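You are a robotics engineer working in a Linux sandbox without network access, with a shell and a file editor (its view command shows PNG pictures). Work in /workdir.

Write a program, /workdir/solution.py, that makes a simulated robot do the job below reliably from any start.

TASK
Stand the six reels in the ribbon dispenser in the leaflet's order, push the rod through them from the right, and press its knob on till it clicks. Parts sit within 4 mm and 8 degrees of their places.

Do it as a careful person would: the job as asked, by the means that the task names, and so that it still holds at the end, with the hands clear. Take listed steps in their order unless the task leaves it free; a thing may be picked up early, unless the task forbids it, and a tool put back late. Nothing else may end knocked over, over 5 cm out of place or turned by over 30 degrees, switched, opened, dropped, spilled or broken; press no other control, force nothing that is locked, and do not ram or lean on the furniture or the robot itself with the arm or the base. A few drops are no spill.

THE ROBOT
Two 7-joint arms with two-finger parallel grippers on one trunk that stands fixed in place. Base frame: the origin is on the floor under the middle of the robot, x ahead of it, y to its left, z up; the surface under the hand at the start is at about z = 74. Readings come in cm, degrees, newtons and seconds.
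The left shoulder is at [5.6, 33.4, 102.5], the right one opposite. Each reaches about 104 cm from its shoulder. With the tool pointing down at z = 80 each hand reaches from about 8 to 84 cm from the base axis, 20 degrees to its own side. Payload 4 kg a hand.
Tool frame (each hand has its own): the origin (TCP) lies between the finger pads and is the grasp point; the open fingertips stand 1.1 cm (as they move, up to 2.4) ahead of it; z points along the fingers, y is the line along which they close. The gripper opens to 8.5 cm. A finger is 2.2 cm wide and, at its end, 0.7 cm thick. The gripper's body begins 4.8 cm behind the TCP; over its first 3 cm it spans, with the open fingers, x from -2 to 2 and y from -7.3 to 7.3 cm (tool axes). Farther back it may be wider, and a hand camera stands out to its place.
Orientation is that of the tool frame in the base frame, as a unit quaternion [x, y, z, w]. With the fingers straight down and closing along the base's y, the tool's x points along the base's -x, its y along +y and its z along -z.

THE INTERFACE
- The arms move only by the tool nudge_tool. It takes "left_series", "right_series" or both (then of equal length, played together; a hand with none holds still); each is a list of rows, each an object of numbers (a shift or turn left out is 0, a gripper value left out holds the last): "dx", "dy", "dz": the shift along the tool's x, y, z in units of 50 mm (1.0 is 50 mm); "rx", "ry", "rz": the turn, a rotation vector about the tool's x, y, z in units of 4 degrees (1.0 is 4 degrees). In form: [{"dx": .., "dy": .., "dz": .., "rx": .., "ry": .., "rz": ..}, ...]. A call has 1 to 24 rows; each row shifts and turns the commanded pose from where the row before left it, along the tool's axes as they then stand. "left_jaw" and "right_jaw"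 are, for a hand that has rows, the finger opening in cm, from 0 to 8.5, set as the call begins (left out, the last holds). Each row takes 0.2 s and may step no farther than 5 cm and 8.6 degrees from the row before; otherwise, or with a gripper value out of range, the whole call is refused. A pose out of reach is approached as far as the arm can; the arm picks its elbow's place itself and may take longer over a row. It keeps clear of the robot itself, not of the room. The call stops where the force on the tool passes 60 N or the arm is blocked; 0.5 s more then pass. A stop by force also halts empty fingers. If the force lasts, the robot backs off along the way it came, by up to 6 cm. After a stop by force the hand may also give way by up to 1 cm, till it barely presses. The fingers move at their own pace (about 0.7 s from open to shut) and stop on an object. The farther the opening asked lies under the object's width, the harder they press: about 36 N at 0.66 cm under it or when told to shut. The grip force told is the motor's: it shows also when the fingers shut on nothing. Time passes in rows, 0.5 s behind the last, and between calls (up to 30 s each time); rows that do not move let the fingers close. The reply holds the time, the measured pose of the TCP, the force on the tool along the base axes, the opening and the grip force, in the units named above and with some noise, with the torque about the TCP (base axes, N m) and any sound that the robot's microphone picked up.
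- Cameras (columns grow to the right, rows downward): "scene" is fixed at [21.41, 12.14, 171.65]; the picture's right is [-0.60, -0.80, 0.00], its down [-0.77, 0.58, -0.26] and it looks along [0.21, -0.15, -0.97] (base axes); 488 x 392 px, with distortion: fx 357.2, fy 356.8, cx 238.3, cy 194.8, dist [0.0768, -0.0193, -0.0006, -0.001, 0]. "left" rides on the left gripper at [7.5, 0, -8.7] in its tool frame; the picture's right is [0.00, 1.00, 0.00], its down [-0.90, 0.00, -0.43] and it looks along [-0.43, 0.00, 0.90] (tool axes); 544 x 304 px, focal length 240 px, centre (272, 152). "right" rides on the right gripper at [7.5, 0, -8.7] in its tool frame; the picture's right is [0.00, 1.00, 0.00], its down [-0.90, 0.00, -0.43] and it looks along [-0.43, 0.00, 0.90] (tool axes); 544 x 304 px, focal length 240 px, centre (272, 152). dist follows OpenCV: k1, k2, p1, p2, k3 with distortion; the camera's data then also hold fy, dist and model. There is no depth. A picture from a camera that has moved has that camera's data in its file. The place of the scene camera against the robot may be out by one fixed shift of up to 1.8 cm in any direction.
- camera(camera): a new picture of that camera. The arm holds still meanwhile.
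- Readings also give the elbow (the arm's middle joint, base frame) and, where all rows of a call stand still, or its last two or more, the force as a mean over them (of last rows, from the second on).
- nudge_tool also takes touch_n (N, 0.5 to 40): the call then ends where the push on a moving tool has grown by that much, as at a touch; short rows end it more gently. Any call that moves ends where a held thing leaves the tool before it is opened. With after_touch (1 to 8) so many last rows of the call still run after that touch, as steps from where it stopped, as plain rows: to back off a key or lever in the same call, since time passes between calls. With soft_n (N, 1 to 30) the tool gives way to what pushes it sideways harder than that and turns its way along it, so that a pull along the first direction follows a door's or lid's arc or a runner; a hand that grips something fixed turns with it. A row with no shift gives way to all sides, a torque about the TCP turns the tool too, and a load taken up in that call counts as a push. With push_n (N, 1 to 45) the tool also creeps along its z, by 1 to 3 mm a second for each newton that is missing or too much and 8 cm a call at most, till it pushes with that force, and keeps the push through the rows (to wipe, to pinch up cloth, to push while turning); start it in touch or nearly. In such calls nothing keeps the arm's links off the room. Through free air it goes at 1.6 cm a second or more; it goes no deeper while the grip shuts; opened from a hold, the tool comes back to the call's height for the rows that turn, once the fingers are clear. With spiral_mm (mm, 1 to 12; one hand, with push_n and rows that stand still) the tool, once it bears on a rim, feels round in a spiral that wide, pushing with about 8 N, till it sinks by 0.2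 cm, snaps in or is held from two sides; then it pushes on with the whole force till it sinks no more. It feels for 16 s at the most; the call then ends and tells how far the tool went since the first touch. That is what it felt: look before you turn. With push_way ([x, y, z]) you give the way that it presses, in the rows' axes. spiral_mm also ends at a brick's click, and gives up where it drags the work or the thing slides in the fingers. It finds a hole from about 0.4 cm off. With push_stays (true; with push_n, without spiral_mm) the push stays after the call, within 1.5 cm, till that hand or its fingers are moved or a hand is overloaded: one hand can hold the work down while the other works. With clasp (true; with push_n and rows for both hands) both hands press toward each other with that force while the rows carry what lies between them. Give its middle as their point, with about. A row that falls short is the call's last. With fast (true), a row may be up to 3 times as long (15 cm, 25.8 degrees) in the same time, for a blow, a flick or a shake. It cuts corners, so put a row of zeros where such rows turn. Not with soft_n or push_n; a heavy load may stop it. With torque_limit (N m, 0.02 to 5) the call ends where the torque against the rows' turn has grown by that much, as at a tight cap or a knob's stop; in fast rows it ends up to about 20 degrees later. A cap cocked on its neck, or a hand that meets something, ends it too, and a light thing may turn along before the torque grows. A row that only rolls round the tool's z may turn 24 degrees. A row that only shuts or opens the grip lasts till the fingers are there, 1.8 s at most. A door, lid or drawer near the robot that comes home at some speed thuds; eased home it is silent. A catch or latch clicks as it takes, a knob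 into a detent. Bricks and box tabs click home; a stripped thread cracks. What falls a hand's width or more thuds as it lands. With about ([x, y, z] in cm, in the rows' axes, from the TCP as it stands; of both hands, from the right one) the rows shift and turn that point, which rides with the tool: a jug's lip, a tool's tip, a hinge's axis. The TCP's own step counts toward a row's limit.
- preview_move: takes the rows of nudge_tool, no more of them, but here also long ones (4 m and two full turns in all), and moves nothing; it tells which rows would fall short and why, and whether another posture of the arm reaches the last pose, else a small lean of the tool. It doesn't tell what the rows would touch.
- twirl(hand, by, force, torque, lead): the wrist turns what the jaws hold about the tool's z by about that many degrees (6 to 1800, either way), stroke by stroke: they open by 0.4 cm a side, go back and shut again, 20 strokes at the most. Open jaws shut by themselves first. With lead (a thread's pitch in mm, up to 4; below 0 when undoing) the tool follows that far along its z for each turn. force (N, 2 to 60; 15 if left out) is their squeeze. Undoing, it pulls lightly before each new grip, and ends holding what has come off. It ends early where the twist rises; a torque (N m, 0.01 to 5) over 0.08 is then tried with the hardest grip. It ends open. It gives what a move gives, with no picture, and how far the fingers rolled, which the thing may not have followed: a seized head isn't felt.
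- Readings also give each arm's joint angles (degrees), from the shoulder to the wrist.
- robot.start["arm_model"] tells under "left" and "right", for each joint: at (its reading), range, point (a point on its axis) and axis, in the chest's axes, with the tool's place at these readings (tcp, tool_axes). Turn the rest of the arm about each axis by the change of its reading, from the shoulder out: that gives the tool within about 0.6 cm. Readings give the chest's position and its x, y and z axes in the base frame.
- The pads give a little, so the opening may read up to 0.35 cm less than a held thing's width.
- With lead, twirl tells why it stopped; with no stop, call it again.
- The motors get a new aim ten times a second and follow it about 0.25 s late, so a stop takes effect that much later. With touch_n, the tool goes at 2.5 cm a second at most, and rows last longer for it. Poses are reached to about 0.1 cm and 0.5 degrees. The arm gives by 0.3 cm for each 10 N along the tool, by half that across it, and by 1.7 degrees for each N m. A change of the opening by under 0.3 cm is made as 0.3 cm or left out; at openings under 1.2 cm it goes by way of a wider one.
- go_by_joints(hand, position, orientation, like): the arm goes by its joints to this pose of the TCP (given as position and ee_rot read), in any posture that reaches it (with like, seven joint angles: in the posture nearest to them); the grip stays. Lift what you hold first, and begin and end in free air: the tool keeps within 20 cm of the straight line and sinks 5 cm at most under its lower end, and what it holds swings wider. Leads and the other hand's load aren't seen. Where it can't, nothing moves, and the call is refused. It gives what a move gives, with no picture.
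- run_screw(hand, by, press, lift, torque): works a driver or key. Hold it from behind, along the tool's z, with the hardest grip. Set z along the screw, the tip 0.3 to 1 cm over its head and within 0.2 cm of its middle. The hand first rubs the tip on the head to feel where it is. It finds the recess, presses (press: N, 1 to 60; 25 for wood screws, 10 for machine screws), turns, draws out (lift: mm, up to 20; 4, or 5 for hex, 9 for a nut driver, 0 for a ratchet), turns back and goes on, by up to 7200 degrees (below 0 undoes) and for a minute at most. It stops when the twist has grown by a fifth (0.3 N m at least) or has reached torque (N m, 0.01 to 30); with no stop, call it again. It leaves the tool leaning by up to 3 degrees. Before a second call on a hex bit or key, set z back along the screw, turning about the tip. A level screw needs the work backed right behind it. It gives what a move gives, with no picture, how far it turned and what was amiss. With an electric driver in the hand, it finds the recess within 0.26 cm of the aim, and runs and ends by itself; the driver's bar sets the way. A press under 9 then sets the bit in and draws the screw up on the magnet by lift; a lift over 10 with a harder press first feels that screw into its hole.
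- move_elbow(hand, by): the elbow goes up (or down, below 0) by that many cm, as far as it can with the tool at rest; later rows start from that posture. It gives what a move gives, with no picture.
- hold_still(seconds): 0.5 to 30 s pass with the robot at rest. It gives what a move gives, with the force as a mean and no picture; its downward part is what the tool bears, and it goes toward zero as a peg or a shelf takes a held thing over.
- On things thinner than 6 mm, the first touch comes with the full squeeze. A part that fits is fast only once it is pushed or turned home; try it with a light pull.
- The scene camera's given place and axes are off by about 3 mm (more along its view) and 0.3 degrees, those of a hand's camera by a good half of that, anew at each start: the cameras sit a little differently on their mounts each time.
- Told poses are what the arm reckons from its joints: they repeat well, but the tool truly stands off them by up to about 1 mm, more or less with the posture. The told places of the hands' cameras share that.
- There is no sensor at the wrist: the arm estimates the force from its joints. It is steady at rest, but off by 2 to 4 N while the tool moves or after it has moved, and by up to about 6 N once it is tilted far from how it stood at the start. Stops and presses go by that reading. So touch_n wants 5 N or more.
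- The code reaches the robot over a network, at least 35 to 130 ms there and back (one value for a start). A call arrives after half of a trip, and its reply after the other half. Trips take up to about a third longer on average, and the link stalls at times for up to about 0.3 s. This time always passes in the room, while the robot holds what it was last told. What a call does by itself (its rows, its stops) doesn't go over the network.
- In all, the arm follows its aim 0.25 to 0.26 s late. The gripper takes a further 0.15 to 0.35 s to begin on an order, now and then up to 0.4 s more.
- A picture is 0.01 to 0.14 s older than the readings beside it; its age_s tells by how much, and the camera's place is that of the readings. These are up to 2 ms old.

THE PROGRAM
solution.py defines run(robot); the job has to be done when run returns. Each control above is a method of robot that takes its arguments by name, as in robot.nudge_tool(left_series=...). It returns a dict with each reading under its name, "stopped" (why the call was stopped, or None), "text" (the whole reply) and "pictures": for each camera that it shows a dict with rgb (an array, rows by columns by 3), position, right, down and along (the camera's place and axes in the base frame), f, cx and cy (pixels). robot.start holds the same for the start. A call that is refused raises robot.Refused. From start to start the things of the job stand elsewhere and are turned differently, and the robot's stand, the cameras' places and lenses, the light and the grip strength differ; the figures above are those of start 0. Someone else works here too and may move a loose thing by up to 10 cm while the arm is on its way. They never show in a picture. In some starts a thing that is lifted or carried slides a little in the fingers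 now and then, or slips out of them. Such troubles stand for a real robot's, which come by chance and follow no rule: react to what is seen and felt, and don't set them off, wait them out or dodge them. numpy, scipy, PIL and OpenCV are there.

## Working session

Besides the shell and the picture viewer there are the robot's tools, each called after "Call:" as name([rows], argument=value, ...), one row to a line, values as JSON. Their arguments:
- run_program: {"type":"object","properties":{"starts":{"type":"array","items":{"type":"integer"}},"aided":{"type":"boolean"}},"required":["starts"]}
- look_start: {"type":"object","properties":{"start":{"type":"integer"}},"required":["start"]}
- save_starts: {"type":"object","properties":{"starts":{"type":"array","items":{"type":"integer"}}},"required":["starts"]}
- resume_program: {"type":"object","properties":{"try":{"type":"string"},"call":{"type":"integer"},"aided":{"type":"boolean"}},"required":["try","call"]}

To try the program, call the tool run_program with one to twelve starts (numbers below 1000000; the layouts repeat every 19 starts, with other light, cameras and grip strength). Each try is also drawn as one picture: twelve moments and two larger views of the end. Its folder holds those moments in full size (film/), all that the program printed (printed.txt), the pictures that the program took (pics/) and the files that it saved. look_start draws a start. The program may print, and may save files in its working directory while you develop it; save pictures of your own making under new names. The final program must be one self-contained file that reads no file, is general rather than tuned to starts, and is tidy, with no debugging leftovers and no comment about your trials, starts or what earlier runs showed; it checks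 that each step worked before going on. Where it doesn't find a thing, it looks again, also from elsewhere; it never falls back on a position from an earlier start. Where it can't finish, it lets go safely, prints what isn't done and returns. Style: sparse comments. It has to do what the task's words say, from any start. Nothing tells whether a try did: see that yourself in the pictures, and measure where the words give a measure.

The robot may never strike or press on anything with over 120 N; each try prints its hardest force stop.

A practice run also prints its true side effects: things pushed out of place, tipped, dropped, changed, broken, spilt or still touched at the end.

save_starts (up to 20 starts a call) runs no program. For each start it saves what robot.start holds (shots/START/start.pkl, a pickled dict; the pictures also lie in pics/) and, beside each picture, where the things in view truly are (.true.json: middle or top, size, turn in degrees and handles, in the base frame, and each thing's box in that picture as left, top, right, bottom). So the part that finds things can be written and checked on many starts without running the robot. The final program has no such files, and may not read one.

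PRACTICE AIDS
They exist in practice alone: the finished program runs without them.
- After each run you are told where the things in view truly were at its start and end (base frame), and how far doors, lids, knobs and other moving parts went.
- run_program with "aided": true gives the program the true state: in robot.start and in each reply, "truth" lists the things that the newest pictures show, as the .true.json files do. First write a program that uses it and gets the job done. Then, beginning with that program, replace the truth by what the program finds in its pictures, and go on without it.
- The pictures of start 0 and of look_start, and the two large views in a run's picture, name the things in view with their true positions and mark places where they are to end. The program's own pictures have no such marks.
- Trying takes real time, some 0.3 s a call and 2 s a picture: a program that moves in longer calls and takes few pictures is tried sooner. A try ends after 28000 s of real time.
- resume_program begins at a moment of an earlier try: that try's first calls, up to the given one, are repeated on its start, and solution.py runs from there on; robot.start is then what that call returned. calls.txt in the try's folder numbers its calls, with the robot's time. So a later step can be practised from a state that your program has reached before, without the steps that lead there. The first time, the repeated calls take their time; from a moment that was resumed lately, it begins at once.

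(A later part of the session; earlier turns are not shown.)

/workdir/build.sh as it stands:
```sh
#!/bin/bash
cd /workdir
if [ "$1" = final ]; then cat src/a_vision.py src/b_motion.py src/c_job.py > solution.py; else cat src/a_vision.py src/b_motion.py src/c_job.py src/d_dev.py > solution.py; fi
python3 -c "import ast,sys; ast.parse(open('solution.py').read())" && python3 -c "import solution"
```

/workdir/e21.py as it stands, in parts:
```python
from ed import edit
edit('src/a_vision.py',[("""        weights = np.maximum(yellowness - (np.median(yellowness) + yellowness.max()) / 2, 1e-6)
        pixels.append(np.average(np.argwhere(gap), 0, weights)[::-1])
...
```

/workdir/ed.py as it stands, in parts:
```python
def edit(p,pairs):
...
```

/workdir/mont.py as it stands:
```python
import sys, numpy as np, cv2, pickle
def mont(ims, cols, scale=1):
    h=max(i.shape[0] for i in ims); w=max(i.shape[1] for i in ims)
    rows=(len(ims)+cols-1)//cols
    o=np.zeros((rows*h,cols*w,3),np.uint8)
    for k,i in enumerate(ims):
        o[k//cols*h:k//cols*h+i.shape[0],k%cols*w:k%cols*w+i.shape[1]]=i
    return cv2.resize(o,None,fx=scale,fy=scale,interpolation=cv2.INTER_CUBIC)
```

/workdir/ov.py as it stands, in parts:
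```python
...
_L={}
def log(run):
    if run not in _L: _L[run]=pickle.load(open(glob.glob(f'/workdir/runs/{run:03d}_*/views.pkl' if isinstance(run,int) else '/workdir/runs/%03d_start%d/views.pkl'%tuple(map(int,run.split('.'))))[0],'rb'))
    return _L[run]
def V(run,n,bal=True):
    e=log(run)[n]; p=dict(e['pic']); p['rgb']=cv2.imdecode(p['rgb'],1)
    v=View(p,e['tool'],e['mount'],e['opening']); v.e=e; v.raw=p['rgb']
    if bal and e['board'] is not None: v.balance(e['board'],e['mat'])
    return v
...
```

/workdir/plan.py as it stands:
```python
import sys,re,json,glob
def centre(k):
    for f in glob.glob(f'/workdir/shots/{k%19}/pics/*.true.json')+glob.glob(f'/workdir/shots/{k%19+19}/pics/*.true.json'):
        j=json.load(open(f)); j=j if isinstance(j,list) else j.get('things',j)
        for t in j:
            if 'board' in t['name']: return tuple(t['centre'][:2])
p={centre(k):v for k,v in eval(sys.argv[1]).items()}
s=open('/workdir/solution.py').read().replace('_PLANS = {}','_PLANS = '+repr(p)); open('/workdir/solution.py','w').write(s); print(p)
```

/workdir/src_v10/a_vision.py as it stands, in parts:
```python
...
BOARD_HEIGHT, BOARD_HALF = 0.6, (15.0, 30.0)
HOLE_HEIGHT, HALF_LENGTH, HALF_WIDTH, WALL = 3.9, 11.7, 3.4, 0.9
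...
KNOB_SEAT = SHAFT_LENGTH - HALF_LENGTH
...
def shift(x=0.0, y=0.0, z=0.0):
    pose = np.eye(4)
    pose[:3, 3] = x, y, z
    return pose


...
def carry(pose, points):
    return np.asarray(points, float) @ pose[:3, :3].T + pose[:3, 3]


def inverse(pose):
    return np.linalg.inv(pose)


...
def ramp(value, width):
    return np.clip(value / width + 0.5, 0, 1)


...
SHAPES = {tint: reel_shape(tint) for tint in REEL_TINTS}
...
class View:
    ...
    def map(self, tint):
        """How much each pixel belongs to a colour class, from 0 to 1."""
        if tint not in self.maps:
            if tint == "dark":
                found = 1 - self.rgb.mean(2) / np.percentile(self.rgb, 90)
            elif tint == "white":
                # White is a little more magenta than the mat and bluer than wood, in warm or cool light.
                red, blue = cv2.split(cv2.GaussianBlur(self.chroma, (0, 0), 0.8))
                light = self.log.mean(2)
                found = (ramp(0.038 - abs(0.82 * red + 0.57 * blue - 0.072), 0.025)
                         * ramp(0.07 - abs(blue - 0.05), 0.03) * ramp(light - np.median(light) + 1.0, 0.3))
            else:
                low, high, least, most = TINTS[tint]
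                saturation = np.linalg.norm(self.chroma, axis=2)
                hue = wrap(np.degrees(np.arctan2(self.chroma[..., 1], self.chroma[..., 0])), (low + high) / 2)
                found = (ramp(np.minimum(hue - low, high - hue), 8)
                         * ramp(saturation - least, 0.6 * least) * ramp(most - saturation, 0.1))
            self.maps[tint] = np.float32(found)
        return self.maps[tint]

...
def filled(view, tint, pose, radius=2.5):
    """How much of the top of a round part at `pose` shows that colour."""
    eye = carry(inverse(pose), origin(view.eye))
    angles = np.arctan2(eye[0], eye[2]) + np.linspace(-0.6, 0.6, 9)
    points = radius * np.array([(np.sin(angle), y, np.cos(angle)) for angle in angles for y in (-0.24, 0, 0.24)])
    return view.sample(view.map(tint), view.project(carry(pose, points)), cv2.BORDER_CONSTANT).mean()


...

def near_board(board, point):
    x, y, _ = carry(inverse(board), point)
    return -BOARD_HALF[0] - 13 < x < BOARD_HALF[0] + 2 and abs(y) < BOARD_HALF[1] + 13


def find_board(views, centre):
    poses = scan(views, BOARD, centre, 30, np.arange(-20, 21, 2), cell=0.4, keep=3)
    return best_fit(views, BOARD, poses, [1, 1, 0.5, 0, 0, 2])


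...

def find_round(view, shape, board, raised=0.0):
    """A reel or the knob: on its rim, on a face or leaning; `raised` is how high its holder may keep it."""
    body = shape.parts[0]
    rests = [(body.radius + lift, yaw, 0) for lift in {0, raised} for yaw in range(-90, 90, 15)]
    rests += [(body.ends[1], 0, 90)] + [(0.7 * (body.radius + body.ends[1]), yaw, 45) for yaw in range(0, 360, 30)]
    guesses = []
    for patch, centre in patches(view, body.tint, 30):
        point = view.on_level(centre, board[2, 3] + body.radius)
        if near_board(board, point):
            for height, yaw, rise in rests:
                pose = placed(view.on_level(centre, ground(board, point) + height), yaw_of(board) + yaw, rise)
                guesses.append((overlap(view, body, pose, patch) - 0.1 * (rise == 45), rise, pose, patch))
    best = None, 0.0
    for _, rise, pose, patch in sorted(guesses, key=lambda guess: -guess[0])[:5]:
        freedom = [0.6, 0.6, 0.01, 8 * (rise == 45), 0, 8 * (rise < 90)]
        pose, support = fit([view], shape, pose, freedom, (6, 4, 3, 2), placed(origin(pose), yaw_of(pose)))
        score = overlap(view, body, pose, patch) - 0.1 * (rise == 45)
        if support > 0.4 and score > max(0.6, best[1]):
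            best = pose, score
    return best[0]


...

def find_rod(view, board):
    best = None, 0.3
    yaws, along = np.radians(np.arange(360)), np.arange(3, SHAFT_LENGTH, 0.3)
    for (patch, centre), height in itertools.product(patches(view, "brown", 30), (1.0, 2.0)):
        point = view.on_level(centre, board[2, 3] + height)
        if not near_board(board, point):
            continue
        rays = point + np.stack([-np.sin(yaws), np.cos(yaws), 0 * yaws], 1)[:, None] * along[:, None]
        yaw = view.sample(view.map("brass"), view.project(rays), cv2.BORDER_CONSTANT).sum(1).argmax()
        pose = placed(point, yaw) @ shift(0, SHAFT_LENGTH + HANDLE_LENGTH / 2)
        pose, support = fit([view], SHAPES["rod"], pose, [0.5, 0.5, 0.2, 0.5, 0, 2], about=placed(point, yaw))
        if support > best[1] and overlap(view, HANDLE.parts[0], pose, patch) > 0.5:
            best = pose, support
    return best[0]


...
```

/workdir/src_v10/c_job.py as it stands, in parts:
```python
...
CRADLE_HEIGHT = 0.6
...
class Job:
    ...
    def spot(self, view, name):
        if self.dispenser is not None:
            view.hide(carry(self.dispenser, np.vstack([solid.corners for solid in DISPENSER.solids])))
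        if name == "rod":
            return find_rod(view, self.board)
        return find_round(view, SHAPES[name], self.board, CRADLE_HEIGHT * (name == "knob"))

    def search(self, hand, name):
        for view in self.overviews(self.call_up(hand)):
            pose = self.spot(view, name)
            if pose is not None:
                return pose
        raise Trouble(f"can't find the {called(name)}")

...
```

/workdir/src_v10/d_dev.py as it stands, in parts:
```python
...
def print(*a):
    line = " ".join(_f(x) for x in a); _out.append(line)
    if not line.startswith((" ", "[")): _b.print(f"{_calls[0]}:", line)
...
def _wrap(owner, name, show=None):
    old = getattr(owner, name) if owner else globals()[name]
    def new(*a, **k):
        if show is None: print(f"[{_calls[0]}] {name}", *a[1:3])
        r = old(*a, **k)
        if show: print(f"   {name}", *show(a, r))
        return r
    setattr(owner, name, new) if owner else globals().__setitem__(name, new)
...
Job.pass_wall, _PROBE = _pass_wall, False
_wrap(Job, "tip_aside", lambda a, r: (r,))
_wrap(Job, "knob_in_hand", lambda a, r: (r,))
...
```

View /workdir/pics/m1.png

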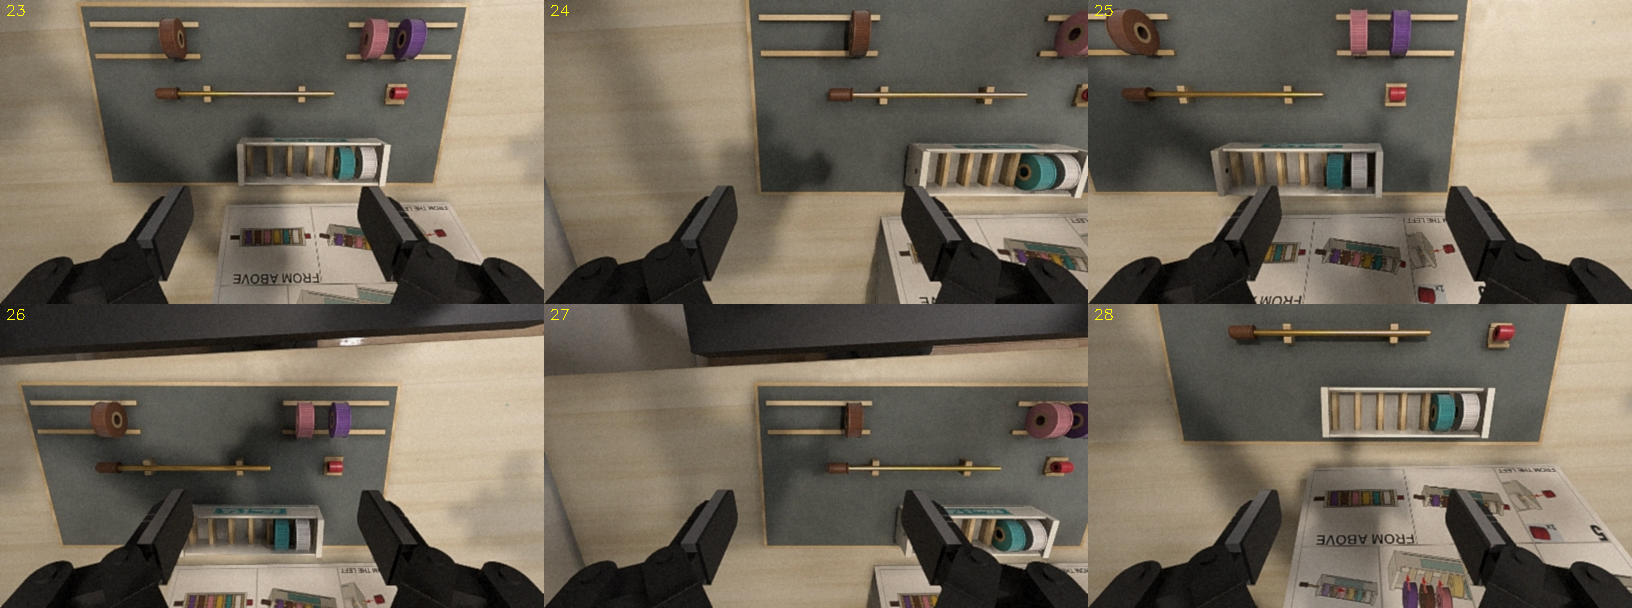

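View /workdir/runs/060_start260/film.png

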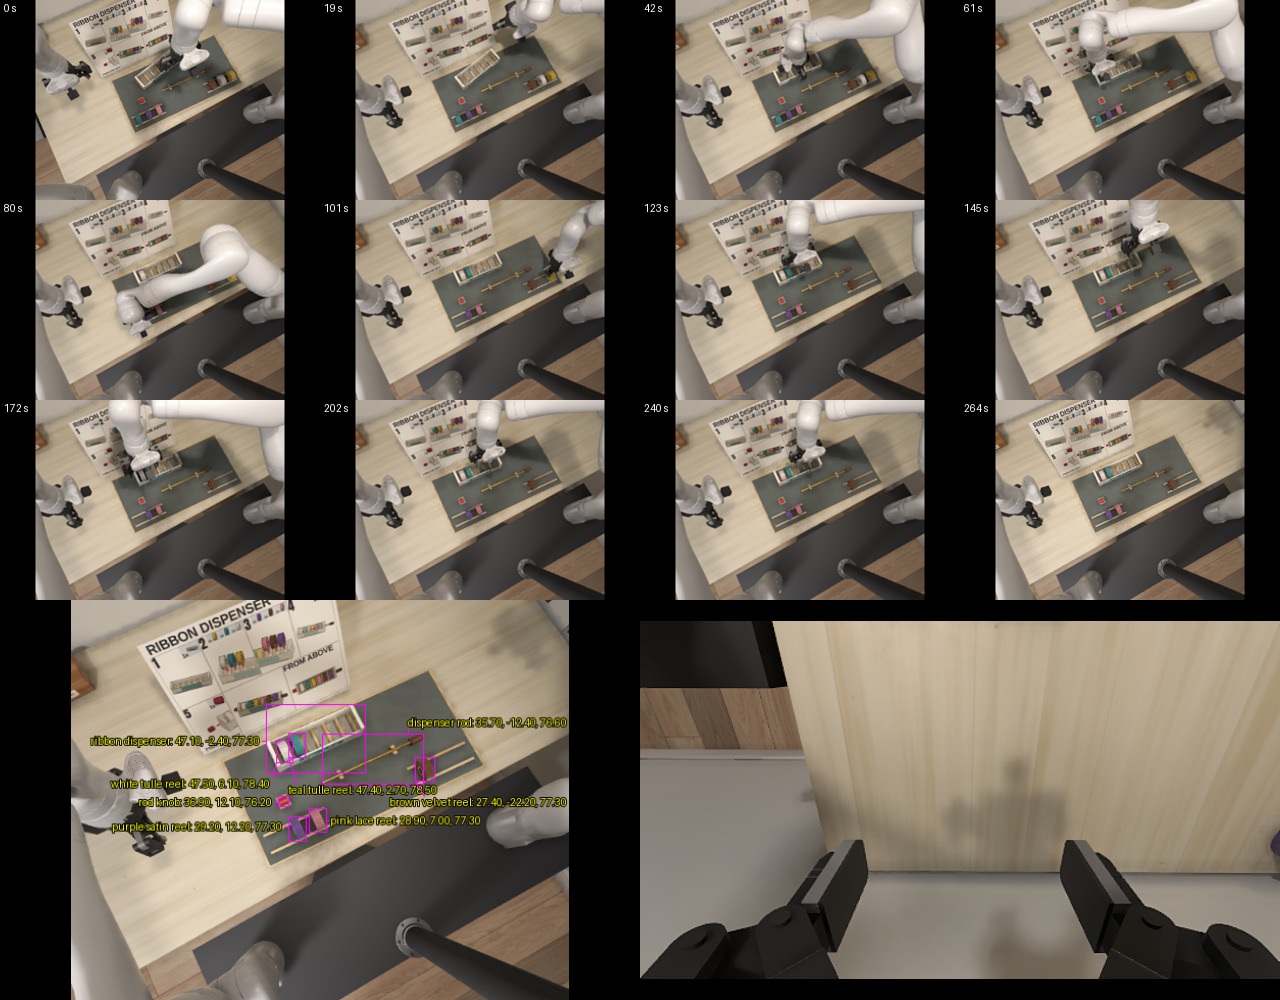

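```bash
cd /workdir && grep -n "filled\|Setback" runs/060_start265/log.txt | head -20; cat > t44.py <<'E'
import ov,re,glob
from ov import *
def white(v,s):
    red, blue = cv2.split(cv2.GaussianBlur(v.chroma, (0, 0), s))
    light = v.log.mean(2)
    return np.float32(ramp(0.038 - abs(0.82 * red + 0.57 * blue - 0.072), 0.025)* ramp(0.07 - abs(blue - 0.05), 0.03) * ramp(light - np.median(light) + 1.0, 0.3))
def grain(v): return np.median(abs(v.chroma-cv2.GaussianBlur(v.chroma,(0,0),1.5)))
for f in sorted(glob.glob('runs/05[7-9]_*/log.txt')+glob.glob('runs/060_*/log.txt')):
    a,b=re.search(r'(\d+)_start(\d+)',f).groups(); r=f'{int(a)}.{b}'
    m=re.search(r'filled v(\d+) white ([\d.]+)',open(f).read())
    if not m: continue
    v=V(r,int(m[1])); d=v.e['dispenser']; out=[]
    for s in (0.8,1.3,2.0):
        v.maps['white']=white(v,s); out.append([filled(v,'white',d@shift(0,y)) for y in (8.5,5.1,1.7)])
    print(r,m[2],round(float(grain(v)),4),*np.array(out))
    ov._L.clear()
E
python3 t44.py
```

```text
31:   filled v10 white 0.43
32:Setback: the white reel doesn't stand in its slot.
53:   filled v17 white 0.40
56:   filled v18 white 0.00
58:   filled v19 white 0.00
60:   filled v20 white 0.00
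63:   filled v21 white 0.02
65:   filled v22 white 0.03
73:Setback: can't find the white reel.
94:   filled v35 white 0.38
97:   filled v36 white 0.00
100:   filled v37 white 0.00
103:   filled v38 white 0.00
105:   filled v39 white 0.02
108:   filled v40 white 0.06
116:Setback: can't find the white reel.
136:   filled v50 white 0.41
139:   filled v51 white 0.00
141:   filled v52 white 0.00
143:   filled v53 white 0.00
57.100 1.00 0.0023 [1.   0.01 0.01] [1.   0.01 0.  ] [1. 0. 0.]
57.115 1.00 0.0023 [1.   0.02 0.06] [1.   0.01 0.04] [1.   0.   0.02]
57.130 0.92 0.0019 [0.92 0.02 0.03] [0.93 0.01 0.02] [0.94 0.   0.  ]
57.134 1.00 0.0023 [1.   0.01 0.03] [1.   0.   0.01] [1. 0. 0.]
57.136 1.00 0.0014 [1.   0.03 0.  ] [1.   0.02 0.  ] [1. 0. 0.]
57.171 1.00 0.002 [1.   0.07 0.06] [1.   0.03 0.05] [1.   0.01 0.03]
57.238 1.00 0.002 [1.   0.08 0.05] [1.   0.06 0.04] [1.   0.01 0.02]
57.81 1.00 0.0017 [1.   0.02 0.03] [1.   0.01 0.02] [1. 0. 0.]
58.100 1.00 0.0022 [1.   0.02 0.01] [1.   0.01 0.01] [1. 0. 0.]
58.102 1.00 0.0031 [1.   0.01 0.  ] [1. 0. 0.] [1. 0. 0.]
58.115 1.00 0.0022 [1.   0.   0.04] [1.   0.   0.01] [1. 0. 0.]
58.136 1.00 0.0014 [1.   0.02 0.01] [1.   0.01 0.  ] [1. 0. 0.]
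58.182 1.00 0.0016 [1. 0. 0.] [1. 0. 0.] [1. 0. 0.]
58.190 1.00 0.0015 [1.   0.   0.01] [1.   0.   0.01] [1. 0. 0.]
59.102 1.00 0.0031 [1.   0.01 0.  ] [1. 0. 0.] [1. 0. 0.]
59.77 1.00 0.0026 [1.   0.05 0.16] [1.   0.04 0.13] [1.   0.01 0.07]
59.78 1.00 0.0034 [1.   0.01 0.02] [1.   0.   0.01] [1. 0. 0.]
59.79 0.86 0.0019 [0.86 0.04 0.  ] [0.87 0.02 0.  ] [0.87 0.   0.  ]
60.260 1.00 0.0045 [1.   0.06 0.1 ] [1.   0.04 0.07] [1.   0.01 0.03]
60.261 0.93 0.0016 [0.95 0.   0.01] [0.96 0.   0.  ] [0.97 0.   0.  ]
60.262 0.99 0.011 [0.99 0.04 0.02] [1.   0.02 0.01] [1. 0. 0.]
60.263 1.00 0.0028 [1. 0. 0.] [1. 0. 0.] [1. 0. 0.]
60.264 1.00 0.0012 [1. 0. 0.] [1. 0. 0.] [1. 0. 0.]
60.265 0.43 0.0154 [0.39 0.03 0.12] [0.6  0.01 0.12] [0.75 0.   0.04]
60.266 1.00 0.0017 [1.   0.02 0.03] [1.   0.01 0.02] [1.   0.   0.01]
60.267 1.00 0.003 [1.   0.04 0.07] [1.   0.02 0.04] [1.   0.   0.02]
60.268 1.00 0.0022 [1.   0.03 0.04] [1.   0.02 0.03] [1.   0.01 0.01]
60.269 1.00 0.0025 [1.   0.06 0.  ] [1.   0.04 0.  ] [1.   0.02 0.  ]
60.270 0.98 0.0031 [0.98 0.   0.  ] [0.98 0.   0.  ] [0.98 0.   0.  ]
```

```bash
cd /workdir && cat > e24.py <<'E'
from ed import edit
edit('src/a_vision.py',[
('''                red, blue = cv2.split(cv2.GaussianBlur(self.chroma, (0, 0), 0.8))
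''','''                grain = np.median(abs(self.chroma - cv2.GaussianBlur(self.chroma, (0, 0), 1.5)))
                red, blue = cv2.split(cv2.GaussianBlur(self.chroma, (0, 0), max(0.8, 130 * float(grain))))
'''),
(('def near_board(board, point):','def find_board'),'''def near_board(board, point, tint):
    """Whether a patch of that colour may be a part. The leaflet behind the board has white and red ones."""
    x, y, _ = carry(inverse(board), point)
    behind = 2 if tint in ("white", "red") else 25
    return -BOARD_HALF[0] - 13 < x < BOARD_HALF[0] + behind and abs(y) < BOARD_HALF[1] + 25


'''),
('        if near_board(board, point):','        if near_board(board, point, body.tint):'),
('        if not near_board(board, point):','        if not near_board(board, point, "brown"):'),
])
E
cat ed.py; python3 e24.py; grep -n -A8 "^def near_board" src/a_vision.py
```

```text
def edit(p,pairs):
    s=open(p).read()
    for a,b in pairs:
        if isinstance(a,tuple):
            i=s.index(a[0]); j=s.index(a[1],i) if a[1] else len(s); s=s[:i]+b+s[j:]
        else:
            assert s.count(a)==1,(s.count(a),a); s=s.replace(a,b)
    open(p,'w').write(s)
447:def near_board(board, point, tint):
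448-    """Whether a patch of that colour may be a part. The leaflet behind the board has white and red ones."""
449-    x, y, _ = carry(inverse(board), point)
450-    behind = 2 if tint in ("white", "red") else 25
451-    return -BOARD_HALF[0] - 13 < x < BOARD_HALF[0] + behind and abs(y) < BOARD_HALF[1] + 25
452-
453-
454-def find_board(views, centre):
455-    poses = scan(views, BOARD, centre, 30, np.arange(-20, 21, 2), cell=0.4, keep=3)
```

```bash
cd /workdir && cat > e25.py <<'E'
from ed import edit
edit('src/a_vision.py',[
(('def near_board(board, point, tint):','def find_board'),'''def near_board(board, point, tint, dropped):
    """Whether a part may lie there. Behind the board, white and red patches are the leaflet's."""
    x, y, _ = carry(inverse(board), point)
    behind = 25 if dropped and tint not in ("white", "red") else 2
    return -BOARD_HALF[0] - 13 < x < BOARD_HALF[0] + behind and abs(y) < BOARD_HALF[1] + (25 if dropped else 13)


'''),
('near_board(board, point, body.tint):','near_board(board, point, body.tint, dropped):'),
('near_board(board, point, "brown"):','near_board(board, point, "brown", dropped):'),
('def find_round(view, shape, board, raised=0.0):','def find_round(view, shape, board, dropped, raised):'),
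('def find_rod(view, board):','def find_rod(view, board, dropped):'),
])
edit('src/c_job.py',[
('''        if name == "rod":
            return find_rod(view, self.board)
        return find_round(view, SHAPES[name], self.board, CRADLE_HEIGHT * (name == "knob"))
''','''        dropped = self.handled[name] > 0
        if name == "rod":
            return find_rod(view, self.board, dropped)
        return find_round(view, SHAPES[name], self.board, dropped, CRADLE_HEIGHT * (name == "knob"))
'''),
])
E
python3 e25.py && ./build.sh && python3 plan.py "{265:[('spoil','left',dict(noise=7),0),('spoil','right',dict(noise=7),0)], 270:[('rod',11,0.5,'lose')], 281:[('spoil','left',dict(gain=1.7),0)]}"; grep -n "_PLANS =" runs/060_start270/solution.py
```

```text
{(51.3, -18.7): [('spoil', 'left', {'noise': 7}, 0), ('spoil', 'right', {'noise': 7}, 0)], (38.4, -16.0): [('rod', 11, 0.5, 'lose')], (37.7, -16.9): [('spoil', 'left', {'gain': 1.7}, 0)]}
1631:_PLANS = {(37.5, -8.0): [('spoil', 'left', {'gain': 1.7}, 0)], (47.0, -14.7): [('spoil', 'right', {'gain': 1.7}, 0)], (37.7, -16.9): [('spoil', 'right', {'gain': 0.4, 'noise': 2}, 0)], (54.1, -13.8): [('spoil', 'left', {'blur': 1.2}, 0)], (37.0, -17.0): [('spoil', 'right', {'blur': 1.2}, 0)], (51.3, -18.7): [('spoil', 'left', {'noise': 7}, 0), ('spoil', 'right', {'noise': 7}, 0)], (46.4, -9.0): [('spoil', 'left', {'gain': (1.2, 1, 0.75)}, 0), ('spoil', 'right', {'gain': (0.8, 1, 1.25)}, 0)], (40.9, -7.2): [('rod', 0.0, 0.5, 'lose')], (44.1, -12.4): [('rod', -11.5, 0.3, 'lose')], (36.7, -9.6): [('knob', 2, 0.5, 0)], (38.4, -16.0): [('rod', 11.0, 0.5, 'lose')]}
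```

```bash
cd /workdir && ./build.sh && python3 plan.py "{265:[('spoil','left',dict(noise=7),0),('spoil','right',dict(noise=7),0)], 270:[('rod',11.0,0.5,'lose')], 281:[('spoil','left',dict(gain=1.7),0)]}"; grep -n "DROP" -B6 -A12 runs/060_start270/log.txt | cut -c1-200 | head -60
```

```text
{(51.3, -18.7): [('spoil', 'left', {'noise': 7}, 0), ('spoil', 'right', {'noise': 7}, 0)], (38.4, -16.0): [('rod', 11.0, 0.5, 'lose')], (37.7, -16.9): [('spoil', 'left', {'gain': 1.7}, 0)]}
72-[102] take right rod
73-   set_jaw 0.96 1.77 21.40
74-   follow_dispenser (v27) ([ 48.33 -22.71  78.44] yaw -0.2 rise -0.0, 0.87) TRUE [48.4, -22.7, 77.3] -90.0 0
75-[110] thread_rod
76-   follow_dispenser (v28, v29) ([ 48.38 -22.72  78.44] yaw -0.2 rise -0.0, 0.83) TRUE [48.4, -22.7, 77.3] -90.0 0
77-   measure_rod [ -0.1  -14.27  -0.67] yaw -0.2 rise -2.3
78:DROP rod [ 48.4  -35.24  78.41] yaw -0.4 rise -0.1
79-   set_jaw 3.50 3.56 0.00
80-Setback: emulated loss.
81-[125] put_back left
82-[126] put_back right
83-[127] search_dispenser right
84-   find_dispenser (v30) ([ 48.3  -22.61  78.44] yaw 0.3 rise 0.0, 0.90) TRUE [48.4, -22.7, 77.3] -90.0 0
85-   spot v30 white None TRUE [48.4, -14.1, 78.5] 179.0 90
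86-   spot v30 brown None TRUE [48.4, -27.8, 78.4] 180.0 90
87-   spot v30 pink None TRUE [48.3, -24.3, 78.5] -179.0 90
88-   spot v30 purple None TRUE [48.2, -31.2, 78.5] -180.0 90
89-   spot v30 teal None TRUE [48.3, -17.6, 78.5] -179.0 90
90-   spot v30 yellow None TRUE [48.4, -21.0, 78.5] 1.0 90
```

Call:
run_program(starts=[265,270,281], aided=true)

```text
start 265: the program ran to its end; ended at 314 s after 181 calls; force stops 0; side effects: none; picture: runs/062_start265/film.png
truly, at the start (base frame, cm): ribbon dispenser middle [63.6, -10.9, 77.3], turned -90.0 degrees; white tulle reel middle [41.1, -38.1, 77.3], turned -3.0 degrees; teal tulle reel middle [43.1, 6.6, 77.3], turned -3.0 degrees; yellow satin reel middle [40.9, -43.3, 77.3], turned -3.0 degrees; pink lace reel middle [42.6, -3.7, 77.3], turned -3.0 degrees; brown velvet reel middle [41.3, -32.9, 77.3], turned -3.0 degrees; purple satin reel middle [42.8, 1.4, 77.3], turned -3.0 degrees; dispenser rod middle [49.6, -23.1, 76.6], turned 177.0 degrees; rod knob middle [50.5, 1.4, 76.2], turned 157.0 degrees; reel project board middle [51.3, -18.7, 75.3], turned -93.0 degrees; dispenser leaflet middle [85.0, -16.2, 87.3], turned -91.0 degrees
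truly, at the end (base frame, cm): ribbon dispenser middle [63.6, -10.9, 77.3], turned -90.0 degrees; white tulle reel middle [63.8, -2.4, 78.4], turned 0.0 degrees; teal tulle reel middle [63.7, -5.9, 78.5], turned 0.0 degrees; yellow satin reel middle [63.7, -9.3, 78.5], turned 0.0 degrees; pink lace reel middle [63.7, -12.6, 78.4], turned 0.0 degrees; brown velvet reel middle [63.7, -16.1, 78.4], turned 0.0 degrees; purple satin reel middle [63.7, -19.4, 78.5], turned 0.0 degrees; dispenser rod middle [63.6, -12.0, 78.4], turned 180.0 degrees; rod knob middle [63.6, 2.0, 78.4], turned 180.0 degrees
180: Done.
GOOD knob-rod 14.0 cpu 17 views 49 END snapped

start 270: the program ran to its end; ended at 440 s after 259 calls; force stops 0; side effects: none; picture: runs/062_start270/film.png
truly, at the start (base frame, cm): ribbon dispenser middle [48.4, -22.6, 77.3], turned -90.0 degrees; white tulle reel middle [28.2, -35.4, 77.3], turned -2.0 degrees; teal tulle reel middle [30.1, 9.4, 77.3], turned -2.0 degrees; yellow satin reel middle [28.0, -40.6, 77.3], turned -2.0 degrees; pink lace reel middle [29.7, -1.0, 77.3], turned -2.0 degrees; brown velvet reel middle [28.5, -30.2, 77.3], turned -2.0 degrees; purple satin reel middle [29.9, 4.2, 77.3], turned -2.0 degrees; dispenser rod middle [36.7, -20.3, 76.6], turned 178.0 degrees; rod knob middle [37.6, 4.1, 76.2], turned 157.0 degrees; dispenser leaflet middle [67.4, -25.7, 87.3], turned -89.0 degrees; reel project board middle [38.4, -16.0, 75.3], turned -92.0 degrees
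truly, at the end (base frame, cm): ribbon dispenser middle [48.4, -22.7, 77.3], turned -90.0 degrees; white tulle reel middle [48.3, -14.2, 78.5], turned -179.0 degrees; teal tulle reel middle [48.6, -17.5, 78.4], turned 0.0 degrees; yellow satin reel middle [48.5, -20.9, 78.5], turned 0.0 degrees; pink lace reel middle [48.6, -24.4, 78.4], turned 0.0 degrees; brown velvet reel middle [48.3, -27.8, 78.4], turned -180.0 degrees; purple satin reel middle [48.6, -31.2, 78.4], turned 0.0 degrees; dispenser rod middle [48.5, -23.8, 78.4], turned 180.0 degrees; rod knob middle [48.5, -9.8, 78.4], turned 180.0 degrees
134: DROP rod [ 48.05 -17.06  78.34] yaw 0.3 rise -0.2
136: Setback: emulated loss.
258: Done.
GOOD knob-rod 14.0 cpu 14 views 62 END snapped

start 281: the program ran to its end; ended at 353 s after 204 calls; force stops 0; side effects: none; picture: runs/062_start281/film.png
truly, at the start (base frame, cm): ribbon dispenser middle [48.5, -13.7, 77.3], turned -104.0 degrees; white tulle reel middle [27.4, -36.3, 77.3], turned -3.0 degrees; teal tulle reel middle [29.5, 8.4, 77.3], turned -3.0 degrees; yellow satin reel middle [27.2, -41.5, 77.3], turned -3.0 degrees; pink lace reel middle [29.0, -1.9, 77.3], turned -3.0 degrees; brown velvet reel middle [27.7, -31.1, 77.3], turned -3.0 degrees; purple satin reel middle [29.2, 3.3, 77.3], turned -3.0 degrees; dispenser rod middle [35.9, -21.3, 76.6], turned 177.0 degrees; rod knob middle [36.9, 3.2, 76.2], turned 157.0 degrees; dispenser leaflet middle [70.3, -9.7, 87.3], turned -81.0 degrees; reel project board middle [37.7, -17.0, 75.3], turned -93.0 degrees
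truly, at the end (base frame, cm): ribbon dispenser middle [48.0, -13.9, 77.3], turned -93.0 degrees; white tulle reel middle [48.3, -5.4, 78.4], turned 178.0 degrees; teal tulle reel middle [48.4, -8.8, 78.4], turned -3.0 degrees; yellow satin reel middle [48.2, -12.2, 78.5], turned -3.0 degrees; pink lace reel middle [48.1, -15.6, 78.5], turned -3.0 degrees; brown velvet reel middle [47.8, -19.0, 78.5], turned 177.0 degrees; purple satin reel middle [47.8, -22.4, 78.4], turned -3.0 degrees; dispenser rod middle [47.9, -15.1, 78.4], turned 177.0 degrees; rod knob middle [48.5, -1.1, 78.4], turned 177.0 degrees
203: Done.
GOOD knob-rod 14.01 cpu 14 views 51 END snapped
```

```bash
cd /workdir && python3 - <<'E'
from ed import edit
edit('src/d_dev.py',[('''_wrap(Job, "tip_aside"''','''_fr = Job.feed_rod
def _feed(self, end, *stops):
    if stops[0] == HALF_LENGTH and any(p[0] == "ease" for p in _plan):
        _fr(self, end, HALF_LENGTH, KNOB_SEAT - 0.5); print("SHORT"); return False
    return _fr(self, end, *stops)
Job.feed_rod = _feed
_wrap(Job, "tip_aside"''')])
E
./build.sh && python3 plan.py "{282:[('ease',0,0,0)], 283:[('ease',0,0,0)], 284:[('rod',2,0.5,0)], 285:[('rod',3,0.5,0)], 286:[('rod',4,0.5,0)], 287:[('rod',6,0.5,0)], 288:[('rod',7,0.5,0)], 289:[('rod',8,0.5,0)]}"
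```

```text
{(54.1, -13.8): [('ease', 0, 0, 0)], (37.0, -17.0): [('ease', 0, 0, 0)], (51.3, -18.7): [('rod', 2, 0.5, 0)], (46.4, -9.0): [('rod', 3, 0.5, 0)], (40.9, -7.2): [('rod', 4, 0.5, 0)], (44.1, -12.4): [('rod', 6, 0.5, 0)], (36.7, -9.6): [('rod', 7, 0.5, 0)], (38.4, -16.0): [('rod', 8, 0.5, 0)]}
```

Call:
run_program(starts=[282,283,284,285,286,287,288,289], aided=true)

```text
start 282: the program ran to its end; ended at 390 s after 215 calls; force stops 0; side effects: none; picture: runs/063_start282/film.png
truly, at the start (base frame, cm): ribbon dispenser middle [61.9, -2.2, 77.3], turned -108.0 degrees; white tulle reel middle [44.5, -33.4, 77.3], turned -1.0 degrees; teal tulle reel middle [45.1, 11.4, 77.3], turned -1.0 degrees; yellow satin reel middle [44.4, -38.6, 77.3], turned -1.0 degrees; pink lace reel middle [45.0, 1.0, 77.3], turned -1.0 degrees; brown velvet reel middle [44.6, -28.2, 77.3], turned -1.0 degrees; purple satin reel middle [45.1, 6.2, 77.3], turned -1.0 degrees; dispenser rod middle [52.5, -18.1, 76.6], turned 179.0 degrees; rod knob middle [52.8, 6.3, 76.2], turned 159.0 degrees; reel project board middle [54.1, -13.8, 75.3], turned -91.0 degrees
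truly, at the end (base frame, cm): ribbon dispenser middle [62.1, -2.8, 77.3], turned -91.0 degrees; white tulle reel middle [62.2, 5.7, 78.5], turned -1.0 degrees; teal tulle reel middle [62.3, 2.4, 78.4], turned -1.0 degrees; yellow satin reel middle [62.3, -1.1, 78.4], turned -1.0 degrees; pink lace reel middle [62.2, -4.4, 78.4], turned -1.0 degrees; brown velvet reel middle [61.9, -7.8, 78.4], turned 179.0 degrees; purple satin reel middle [62.2, -11.2, 78.5], turned -1.0 degrees; dispenser rod middle [62.0, -3.9, 78.4], turned 179.0 degrees; rod knob middle [62.2, 10.1, 78.4], turned 179.0 degrees
170: SHORT
214: Done.
GOOD knob-rod 14.0 cpu 31 views 55 END snapped

start 283: the program ran to its end; ended at 351 s after 202 calls; force stops 0; side effects: none; picture: runs/063_start283/film.png
truly, at the start (base frame, cm): ribbon dispenser middle [47.1, -8.7, 77.3], turned 108.0 degrees; white tulle reel middle [26.4, -36.2, 77.3], turned -3.0 degrees; teal tulle reel middle [29.1, 8.5, 77.3], turned -3.0 degrees; yellow satin reel middle [26.1, -41.4, 77.3], turned -3.0 degrees; pink lace reel middle [28.5, -1.8, 77.3], turned -3.0 degrees; brown velvet reel middle [26.7, -31.0, 77.3], turned -3.0 degrees; purple satin reel middle [28.8, 3.3, 77.3], turned -3.0 degrees; dispenser rod middle [35.1, -21.3, 76.6], turned 177.0 degrees; rod knob middle [36.5, 3.1, 76.2], turned 156.0 degrees; reel project board middle [37.0, -17.0, 75.3], turned -93.0 degrees; dispenser leaflet middle [70.9, -8.9, 87.3], turned -79.0 degrees
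truly, at the end (base frame, cm): ribbon dispenser middle [47.5, -8.7, 77.3], turned -93.0 degrees; white tulle reel middle [48.0, -0.2, 78.5], turned 177.0 degrees; teal tulle reel middle [47.9, -3.5, 78.4], turned -3.0 degrees; yellow satin reel middle [47.4, -7.0, 78.4], turned 177.0 degrees; pink lace reel middle [47.5, -10.4, 78.5], turned -3.0 degrees; brown velvet reel middle [47.2, -13.8, 78.5], turned 177.0 degrees; purple satin reel middle [47.1, -17.2, 78.4], turned -3.0 degrees; dispenser rod middle [47.4, -9.8, 78.4], turned 177.0 degrees; rod knob middle [48.2, 4.1, 78.4], turned 177.0 degrees
159: SHORT
201: Done.
GOOD knob-rod 13.92 cpu 12 views 52 END snapped

start 284: the program ran to its end; ended at 358 s after 207 calls; force stops 0; side effects: none; picture: runs/063_start284/film.png
truly, at the start (base frame, cm): ribbon dispenser middle [63.6, -10.9, 77.3], turned -90.0 degrees; white tulle reel middle [41.1, -38.1, 77.3], turned -3.0 degrees; teal tulle reel middle [43.1, 6.6, 77.3], turned -3.0 degrees; yellow satin reel middle [40.9, -43.3, 77.3], turned -3.0 degrees; pink lace reel middle [42.6, -3.7, 77.3], turned -3.0 degrees; brown velvet reel middle [41.3, -32.9, 77.3], turned -3.0 degrees; purple satin reel middle [42.8, 1.4, 77.3], turned -3.0 degrees; dispenser rod middle [49.6, -23.1, 76.6], turned 177.0 degrees; rod knob middle [50.5, 1.4, 76.2], turned 157.0 degrees; reel project board middle [51.3, -18.7, 75.3], turned -93.0 degrees; dispenser leaflet middle [85.0, -16.2, 87.3], turned -91.0 degrees
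truly, at the end (base frame, cm): ribbon dispenser middle [63.6, -10.8, 77.3], turned -90.0 degrees; white tulle reel middle [63.5, -2.4, 78.5], turned -180.0 degrees; teal tulle reel middle [63.6, -5.8, 78.5], turned 0.0 degrees; yellow satin reel middle [63.7, -9.2, 78.5], turned 0.0 degrees; pink lace reel middle [63.7, -12.6, 78.5], turned 0.0 degrees; brown velvet reel middle [63.7, -15.9, 78.5], turned 0.0 degrees; purple satin reel middle [63.7, -19.3, 78.5], turned 0.0 degrees; dispenser rod middle [63.6, -12.0, 78.4], turned -180.0 degrees; rod knob middle [63.6, 2.0, 78.4], turned -180.0 degrees
110: DROP rod [ 56.19 -16.37  82.94] yaw -1.6 rise 0.1
112: Setback: the rod has slipped out of the right hand.
206: Done.
GOOD knob-rod 14.0 cpu 13 views 54 END snapped

start 285: the program ran to its end; ended at 391 s after 229 calls; force stops 0; side effects: none; picture: runs/063_start285/film.png
truly, at the start (base frame, cm): ribbon dispenser middle [55.4, -5.5, 77.3], turned -90.0 degrees; white tulle reel middle [37.1, -28.8, 77.3], turned 0.0 degrees; teal tulle reel middle [37.1, 16.0, 77.3], turned 0.0 degrees; yellow satin reel middle [37.1, -34.0, 77.3], turned 0.0 degrees; pink lace reel middle [37.1, 5.6, 77.3], turned 0.0 degrees; brown velvet reel middle [37.1, -23.6, 77.3], turned 0.0 degrees; purple satin reel middle [37.1, 10.8, 77.3], turned 0.0 degrees; dispenser rod middle [44.9, -13.4, 76.6], turned -180.0 degrees; rod knob middle [44.8, 11.1, 76.2], turned 160.0 degrees; reel project board middle [46.4, -9.0, 75.3], turned -90.0 degrees; dispenser leaflet middle [80.2, -8.1, 87.3], turned -92.0 degrees
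truly, at the end (base frame, cm): ribbon dispenser middle [55.5, -5.5, 77.3], turned -90.0 degrees; white tulle reel middle [55.6, 3.0, 78.5], turned 0.0 degrees; teal tulle reel middle [55.6, -0.4, 78.4], turned 0.0 degrees; yellow satin reel middle [55.4, -3.8, 78.5], turned 180.0 degrees; pink lace reel middle [55.5, -7.2, 78.5], turned 0.0 degrees; brown velvet reel middle [55.6, -10.6, 78.4], turned 0.0 degrees; purple satin reel middle [55.5, -13.9, 78.5], turned 180.0 degrees; dispenser rod middle [55.5, -6.7, 78.4], turned 180.0 degrees; rod knob middle [55.6, 7.3, 78.4], turned 180.0 degrees
90: Setback: the purple reel has slipped out of the right hand.
130: DROP rod [ 55.43 -19.77  81.03] yaw -0.3 rise -0.0
132: Setback: the rod has slipped out of the right hand.
228: Done.
GOOD knob-rod 14.0 cpu 18 views 60 END snapped

start 286: the program ran to its end; ended at 488 s after 289 calls; force stops 0; side effects: none; picture: runs/063_start286/film.png
truly, at the start (base frame, cm): ribbon dispenser middle [51.8, -5.6, 77.3], turned 88.0 degrees; white tulle reel middle [32.1, -27.3, 77.3], turned 2.0 degrees; teal tulle reel middle [30.9, 17.5, 77.3], turned 2.0 degrees; yellow satin reel middle [32.2, -32.5, 77.3], turned 2.0 degrees; pink lace reel middle [31.1, 7.1, 77.3], turned 2.0 degrees; brown velvet reel middle [31.9, -22.1, 77.3], turned 2.0 degrees; purple satin reel middle [31.0, 12.3, 77.3], turned 2.0 degrees; dispenser rod middle [39.4, -11.7, 76.6], turned -178.0 degrees; rod knob middle [38.7, 12.8, 76.2], turned 161.0 degrees; reel project board middle [40.9, -7.2, 75.3], turned -88.0 degrees; dispenser leaflet middle [74.3, 3.0, 87.3], turned -96.0 degrees
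truly, at the end (base frame, cm): ribbon dispenser middle [51.1, -5.2, 77.3], turned -88.0 degrees; white tulle reel middle [50.6, 3.4, 78.5], turned -178.0 degrees; teal tulle reel middle [51.0, -0.1, 78.5], turned 2.0 degrees; yellow satin reel middle [50.9, -3.5, 78.5], turned -178.0 degrees; pink lace reel middle [51.3, -6.8, 78.5], turned 2.0 degrees; brown velvet reel middle [51.2, -10.2, 78.5], turned -178.0 degrees; purple satin reel middle [51.5, -13.7, 78.5], turned 2.0 degrees; dispenser rod middle [51.1, -6.4, 78.4], turned -177.0 degrees; rod knob middle [50.5, 7.6, 78.4], turned -178.0 degrees
127: DROP rod [ 51.03 -18.84  78.63] yaw 1.5 rise 0.2
129: Setback: the rod has slipped out of the right hand.
288: Done.
GOOD knob-rod 14.01 cpu 30 views 68 END snapped

start 287: the program ran to its end; ended at 427 s after 249 calls; force stops 0; side effects: none; picture: runs/063_start287/film.png
truly, at the start (base frame, cm): ribbon dispenser middle [49.3, -11.3, 77.3], turned 90.0 degrees; white tulle reel middle [34.3, -32.0, 77.3], turned -1.0 degrees; teal tulle reel middle [35.2, 12.8, 77.3], turned -1.0 degrees; yellow satin reel middle [34.3, -37.2, 77.3], turned -1.0 degrees; pink lace reel middle [35.0, 2.4, 77.3], turned -1.0 degrees; brown velvet reel middle [34.4, -26.8, 77.3], turned -1.0 degrees; purple satin reel middle [35.1, 7.6, 77.3], turned -1.0 degrees; dispenser rod middle [42.4, -16.7, 76.6], turned 179.0 degrees; rod knob middle [42.8, 7.7, 76.2], turned 159.0 degrees; reel project board middle [44.1, -12.4, 75.3], turned -91.0 degrees; dispenser leaflet middle [72.8, -13.1, 87.3], turned -90.0 degrees
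truly, at the end (base frame, cm): ribbon dispenser middle [50.9, -11.6, 77.3], turned -91.0 degrees; white tulle reel middle [51.0, -3.1, 78.5], turned -1.0 degrees; teal tulle reel middle [51.1, -6.4, 78.4], turned -1.0 degrees; yellow satin reel middle [51.0, -9.9, 78.5], turned -1.0 degrees; pink lace reel middle [51.0, -13.3, 78.5], turned -1.0 degrees; brown velvet reel middle [51.0, -16.6, 78.4], turned -1.0 degrees; purple satin reel middle [50.9, -20.0, 78.5], turned -1.0 degrees; dispenser rod middle [50.8, -12.8, 78.4], turned 179.0 degrees; rod knob middle [51.0, 1.2, 78.4], turned 179.0 degrees
129: DROP rod [ 50.56 -24.13  78.48] yaw -1.4 rise -0.0
131: Setback: the rod has slipped out of the right hand.
248: Done.
GOOD knob-rod 14.0 cpu 20 views 59 END snapped

start 288: the program ran to its end; ended at 426 s after 242 calls; force stops 0; side effects: none; picture: runs/063_start288/film.png
truly, at the start (base frame, cm): ribbon dispenser middle [46.7, -5.3, 77.3], turned 75.0 degrees; white tulle reel middle [27.0, -29.3, 77.3], turned -1.0 degrees; teal tulle reel middle [27.7, 15.5, 77.3], turned -1.0 degrees; yellow satin reel middle [27.0, -34.5, 77.3], turned -1.0 degrees; pink lace reel middle [27.5, 5.1, 77.3], turned -1.0 degrees; brown velvet reel middle [27.1, -24.1, 77.3], turned -1.0 degrees; purple satin reel middle [27.6, 10.3, 77.3], turned -1.0 degrees; dispenser rod middle [35.0, -14.0, 76.6], turned 179.0 degrees; rod knob middle [35.3, 10.5, 76.2], turned 159.0 degrees; dispenser leaflet middle [67.8, -19.9, 87.3], turned -93.0 degrees; reel project board middle [36.7, -9.6, 75.3], turned -91.0 degrees
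truly, at the end (base frame, cm): ribbon dispenser middle [47.0, -5.3, 77.3], turned -91.0 degrees; white tulle reel middle [47.0, 3.1, 78.4], turned 180.0 degrees; teal tulle reel middle [47.2, -0.2, 78.5], turned -1.0 degrees; yellow satin reel middle [46.9, -3.7, 78.5], turned 179.0 degrees; pink lace reel middle [47.1, -7.1, 78.4], turned -1.0 degrees; brown velvet reel middle [46.7, -10.4, 78.4], turned 179.0 degrees; purple satin reel middle [46.9, -13.8, 78.5], turned -1.0 degrees; dispenser rod middle [47.0, -6.5, 78.4], turned -1.0 degrees; rod knob middle [47.2, 7.6, 78.4], turned 179.0 degrees
133: DROP rod [ 46.53 -17.86  78.41] yaw -1.3 rise 0.1
135: Setback: the rod has slipped out of the right hand.
241: Done.
GOOD knob-rod 14.1 cpu 16 views 57 END snapped

start 289: the program ran to its end; ended at 387 s after 227 calls; force stops 0; side effects: none; picture: runs/063_start289/film.png
truly, at the start (base frame, cm): ribbon dispenser middle [48.4, -22.6, 77.3], turned -90.0 degrees; white tulle reel middle [28.2, -35.4, 77.3], turned -2.0 degrees; teal tulle reel middle [30.1, 9.4, 77.3], turned -2.0 degrees; yellow satin reel middle [28.0, -40.6, 77.3], turned -2.0 degrees; pink lace reel middle [29.7, -1.0, 77.3], turned -2.0 degrees; brown velvet reel middle [28.5, -30.2, 77.3], turned -2.0 degrees; purple satin reel middle [29.9, 4.2, 77.3], turned -2.0 degrees; dispenser rod middle [36.7, -20.3, 76.6], turned 178.0 degrees; rod knob middle [37.6, 4.1, 76.2], turned 157.0 degrees; dispenser leaflet middle [67.4, -25.7, 87.3], turned -89.0 degrees; reel project board middle [38.4, -16.0, 75.3], turned -92.0 degrees
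truly, at the end (base frame, cm): ribbon dispenser middle [48.2, -22.8, 77.3], turned -90.0 degrees; white tulle reel middle [48.2, -14.3, 78.5], turned 180.0 degrees; teal tulle reel middle [48.4, -17.8, 78.5], turned 0.0 degrees; yellow satin reel middle [48.1, -21.1, 78.5], turned 180.0 degrees; pink lace reel middle [48.4, -24.5, 78.5], turned 0.0 degrees; brown velvet reel middle [48.1, -27.9, 78.5], turned 180.0 degrees; purple satin reel middle [48.4, -31.4, 78.4], turned 0.0 degrees; dispenser rod middle [48.2, -24.0, 78.4], turned 180.0 degrees; rod knob middle [48.2, -10.0, 78.4], turned 180.0 degrees
125: DROP rod [ 48.52 -35.3   78.4 ] yaw 0.4 rise 0.0
127: Setback: the rod has slipped out of the right hand.
226: Done.
GOOD knob-rod 14.0 cpu 24 views 58 END snapped
```

```bash
cd /workdir && rm -rf src_v11 && cp -r src src_v11 && ./build.sh final && awk 'length>120' solution.py; wc solution.py; python3 -m pyflakes solution.py 2>&1 | head; python3 - <<'E'
import ast,re,collections
s=open('/workdir/solution.py').read(); t=ast.parse(s)
names=collections.Counter(re.findall(r'[A-Za-z_]\w*',s))
for n in ast.walk(t):
    if isinstance(n,(ast.FunctionDef,ast.ClassDef)) and names[n.name]<2: print('unused def',n.name)
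    if isinstance(n,ast.Name) and isinstance(n.ctx,ast.Store) and names[n.id]<2: print('unused var',n.id,n.lineno)
    if isinstance(n,ast.Attribute) and isinstance(n.ctx,ast.Store) and names[n.attr]<2: print('unused attr',n.attr)
    if isinstance(n,ast.FunctionDef):
        used={m.id for m in ast.walk(n) if isinstance(m,ast.Name) and isinstance(m.ctx,ast.Load)}
        for a in n.args.args:
            if a.arg not in used and a.arg!='self': print('unused arg',n.name,a.arg)
        for m in ast.walk(n):
            if isinstance(m,ast.Name) and isinstance(m.ctx,ast.Store) and m.id not in used and m.id!='_': print('unused local',n.name,m.id)
print([l for l in s.split('\n') if re.search(r'open\(|truth|pickle|print\(',l)])
E
```

```text
 1521  8740 73838 solution.py
python3.13: No module named pyflakes
unused def run
unused arg outline eye
['            print(f"Setback: {trouble}.")', '        print(f"Last look: {trouble}.")', '    print("Not done: " + ", ".join(undone) + "." if undone else "Done.")']
```

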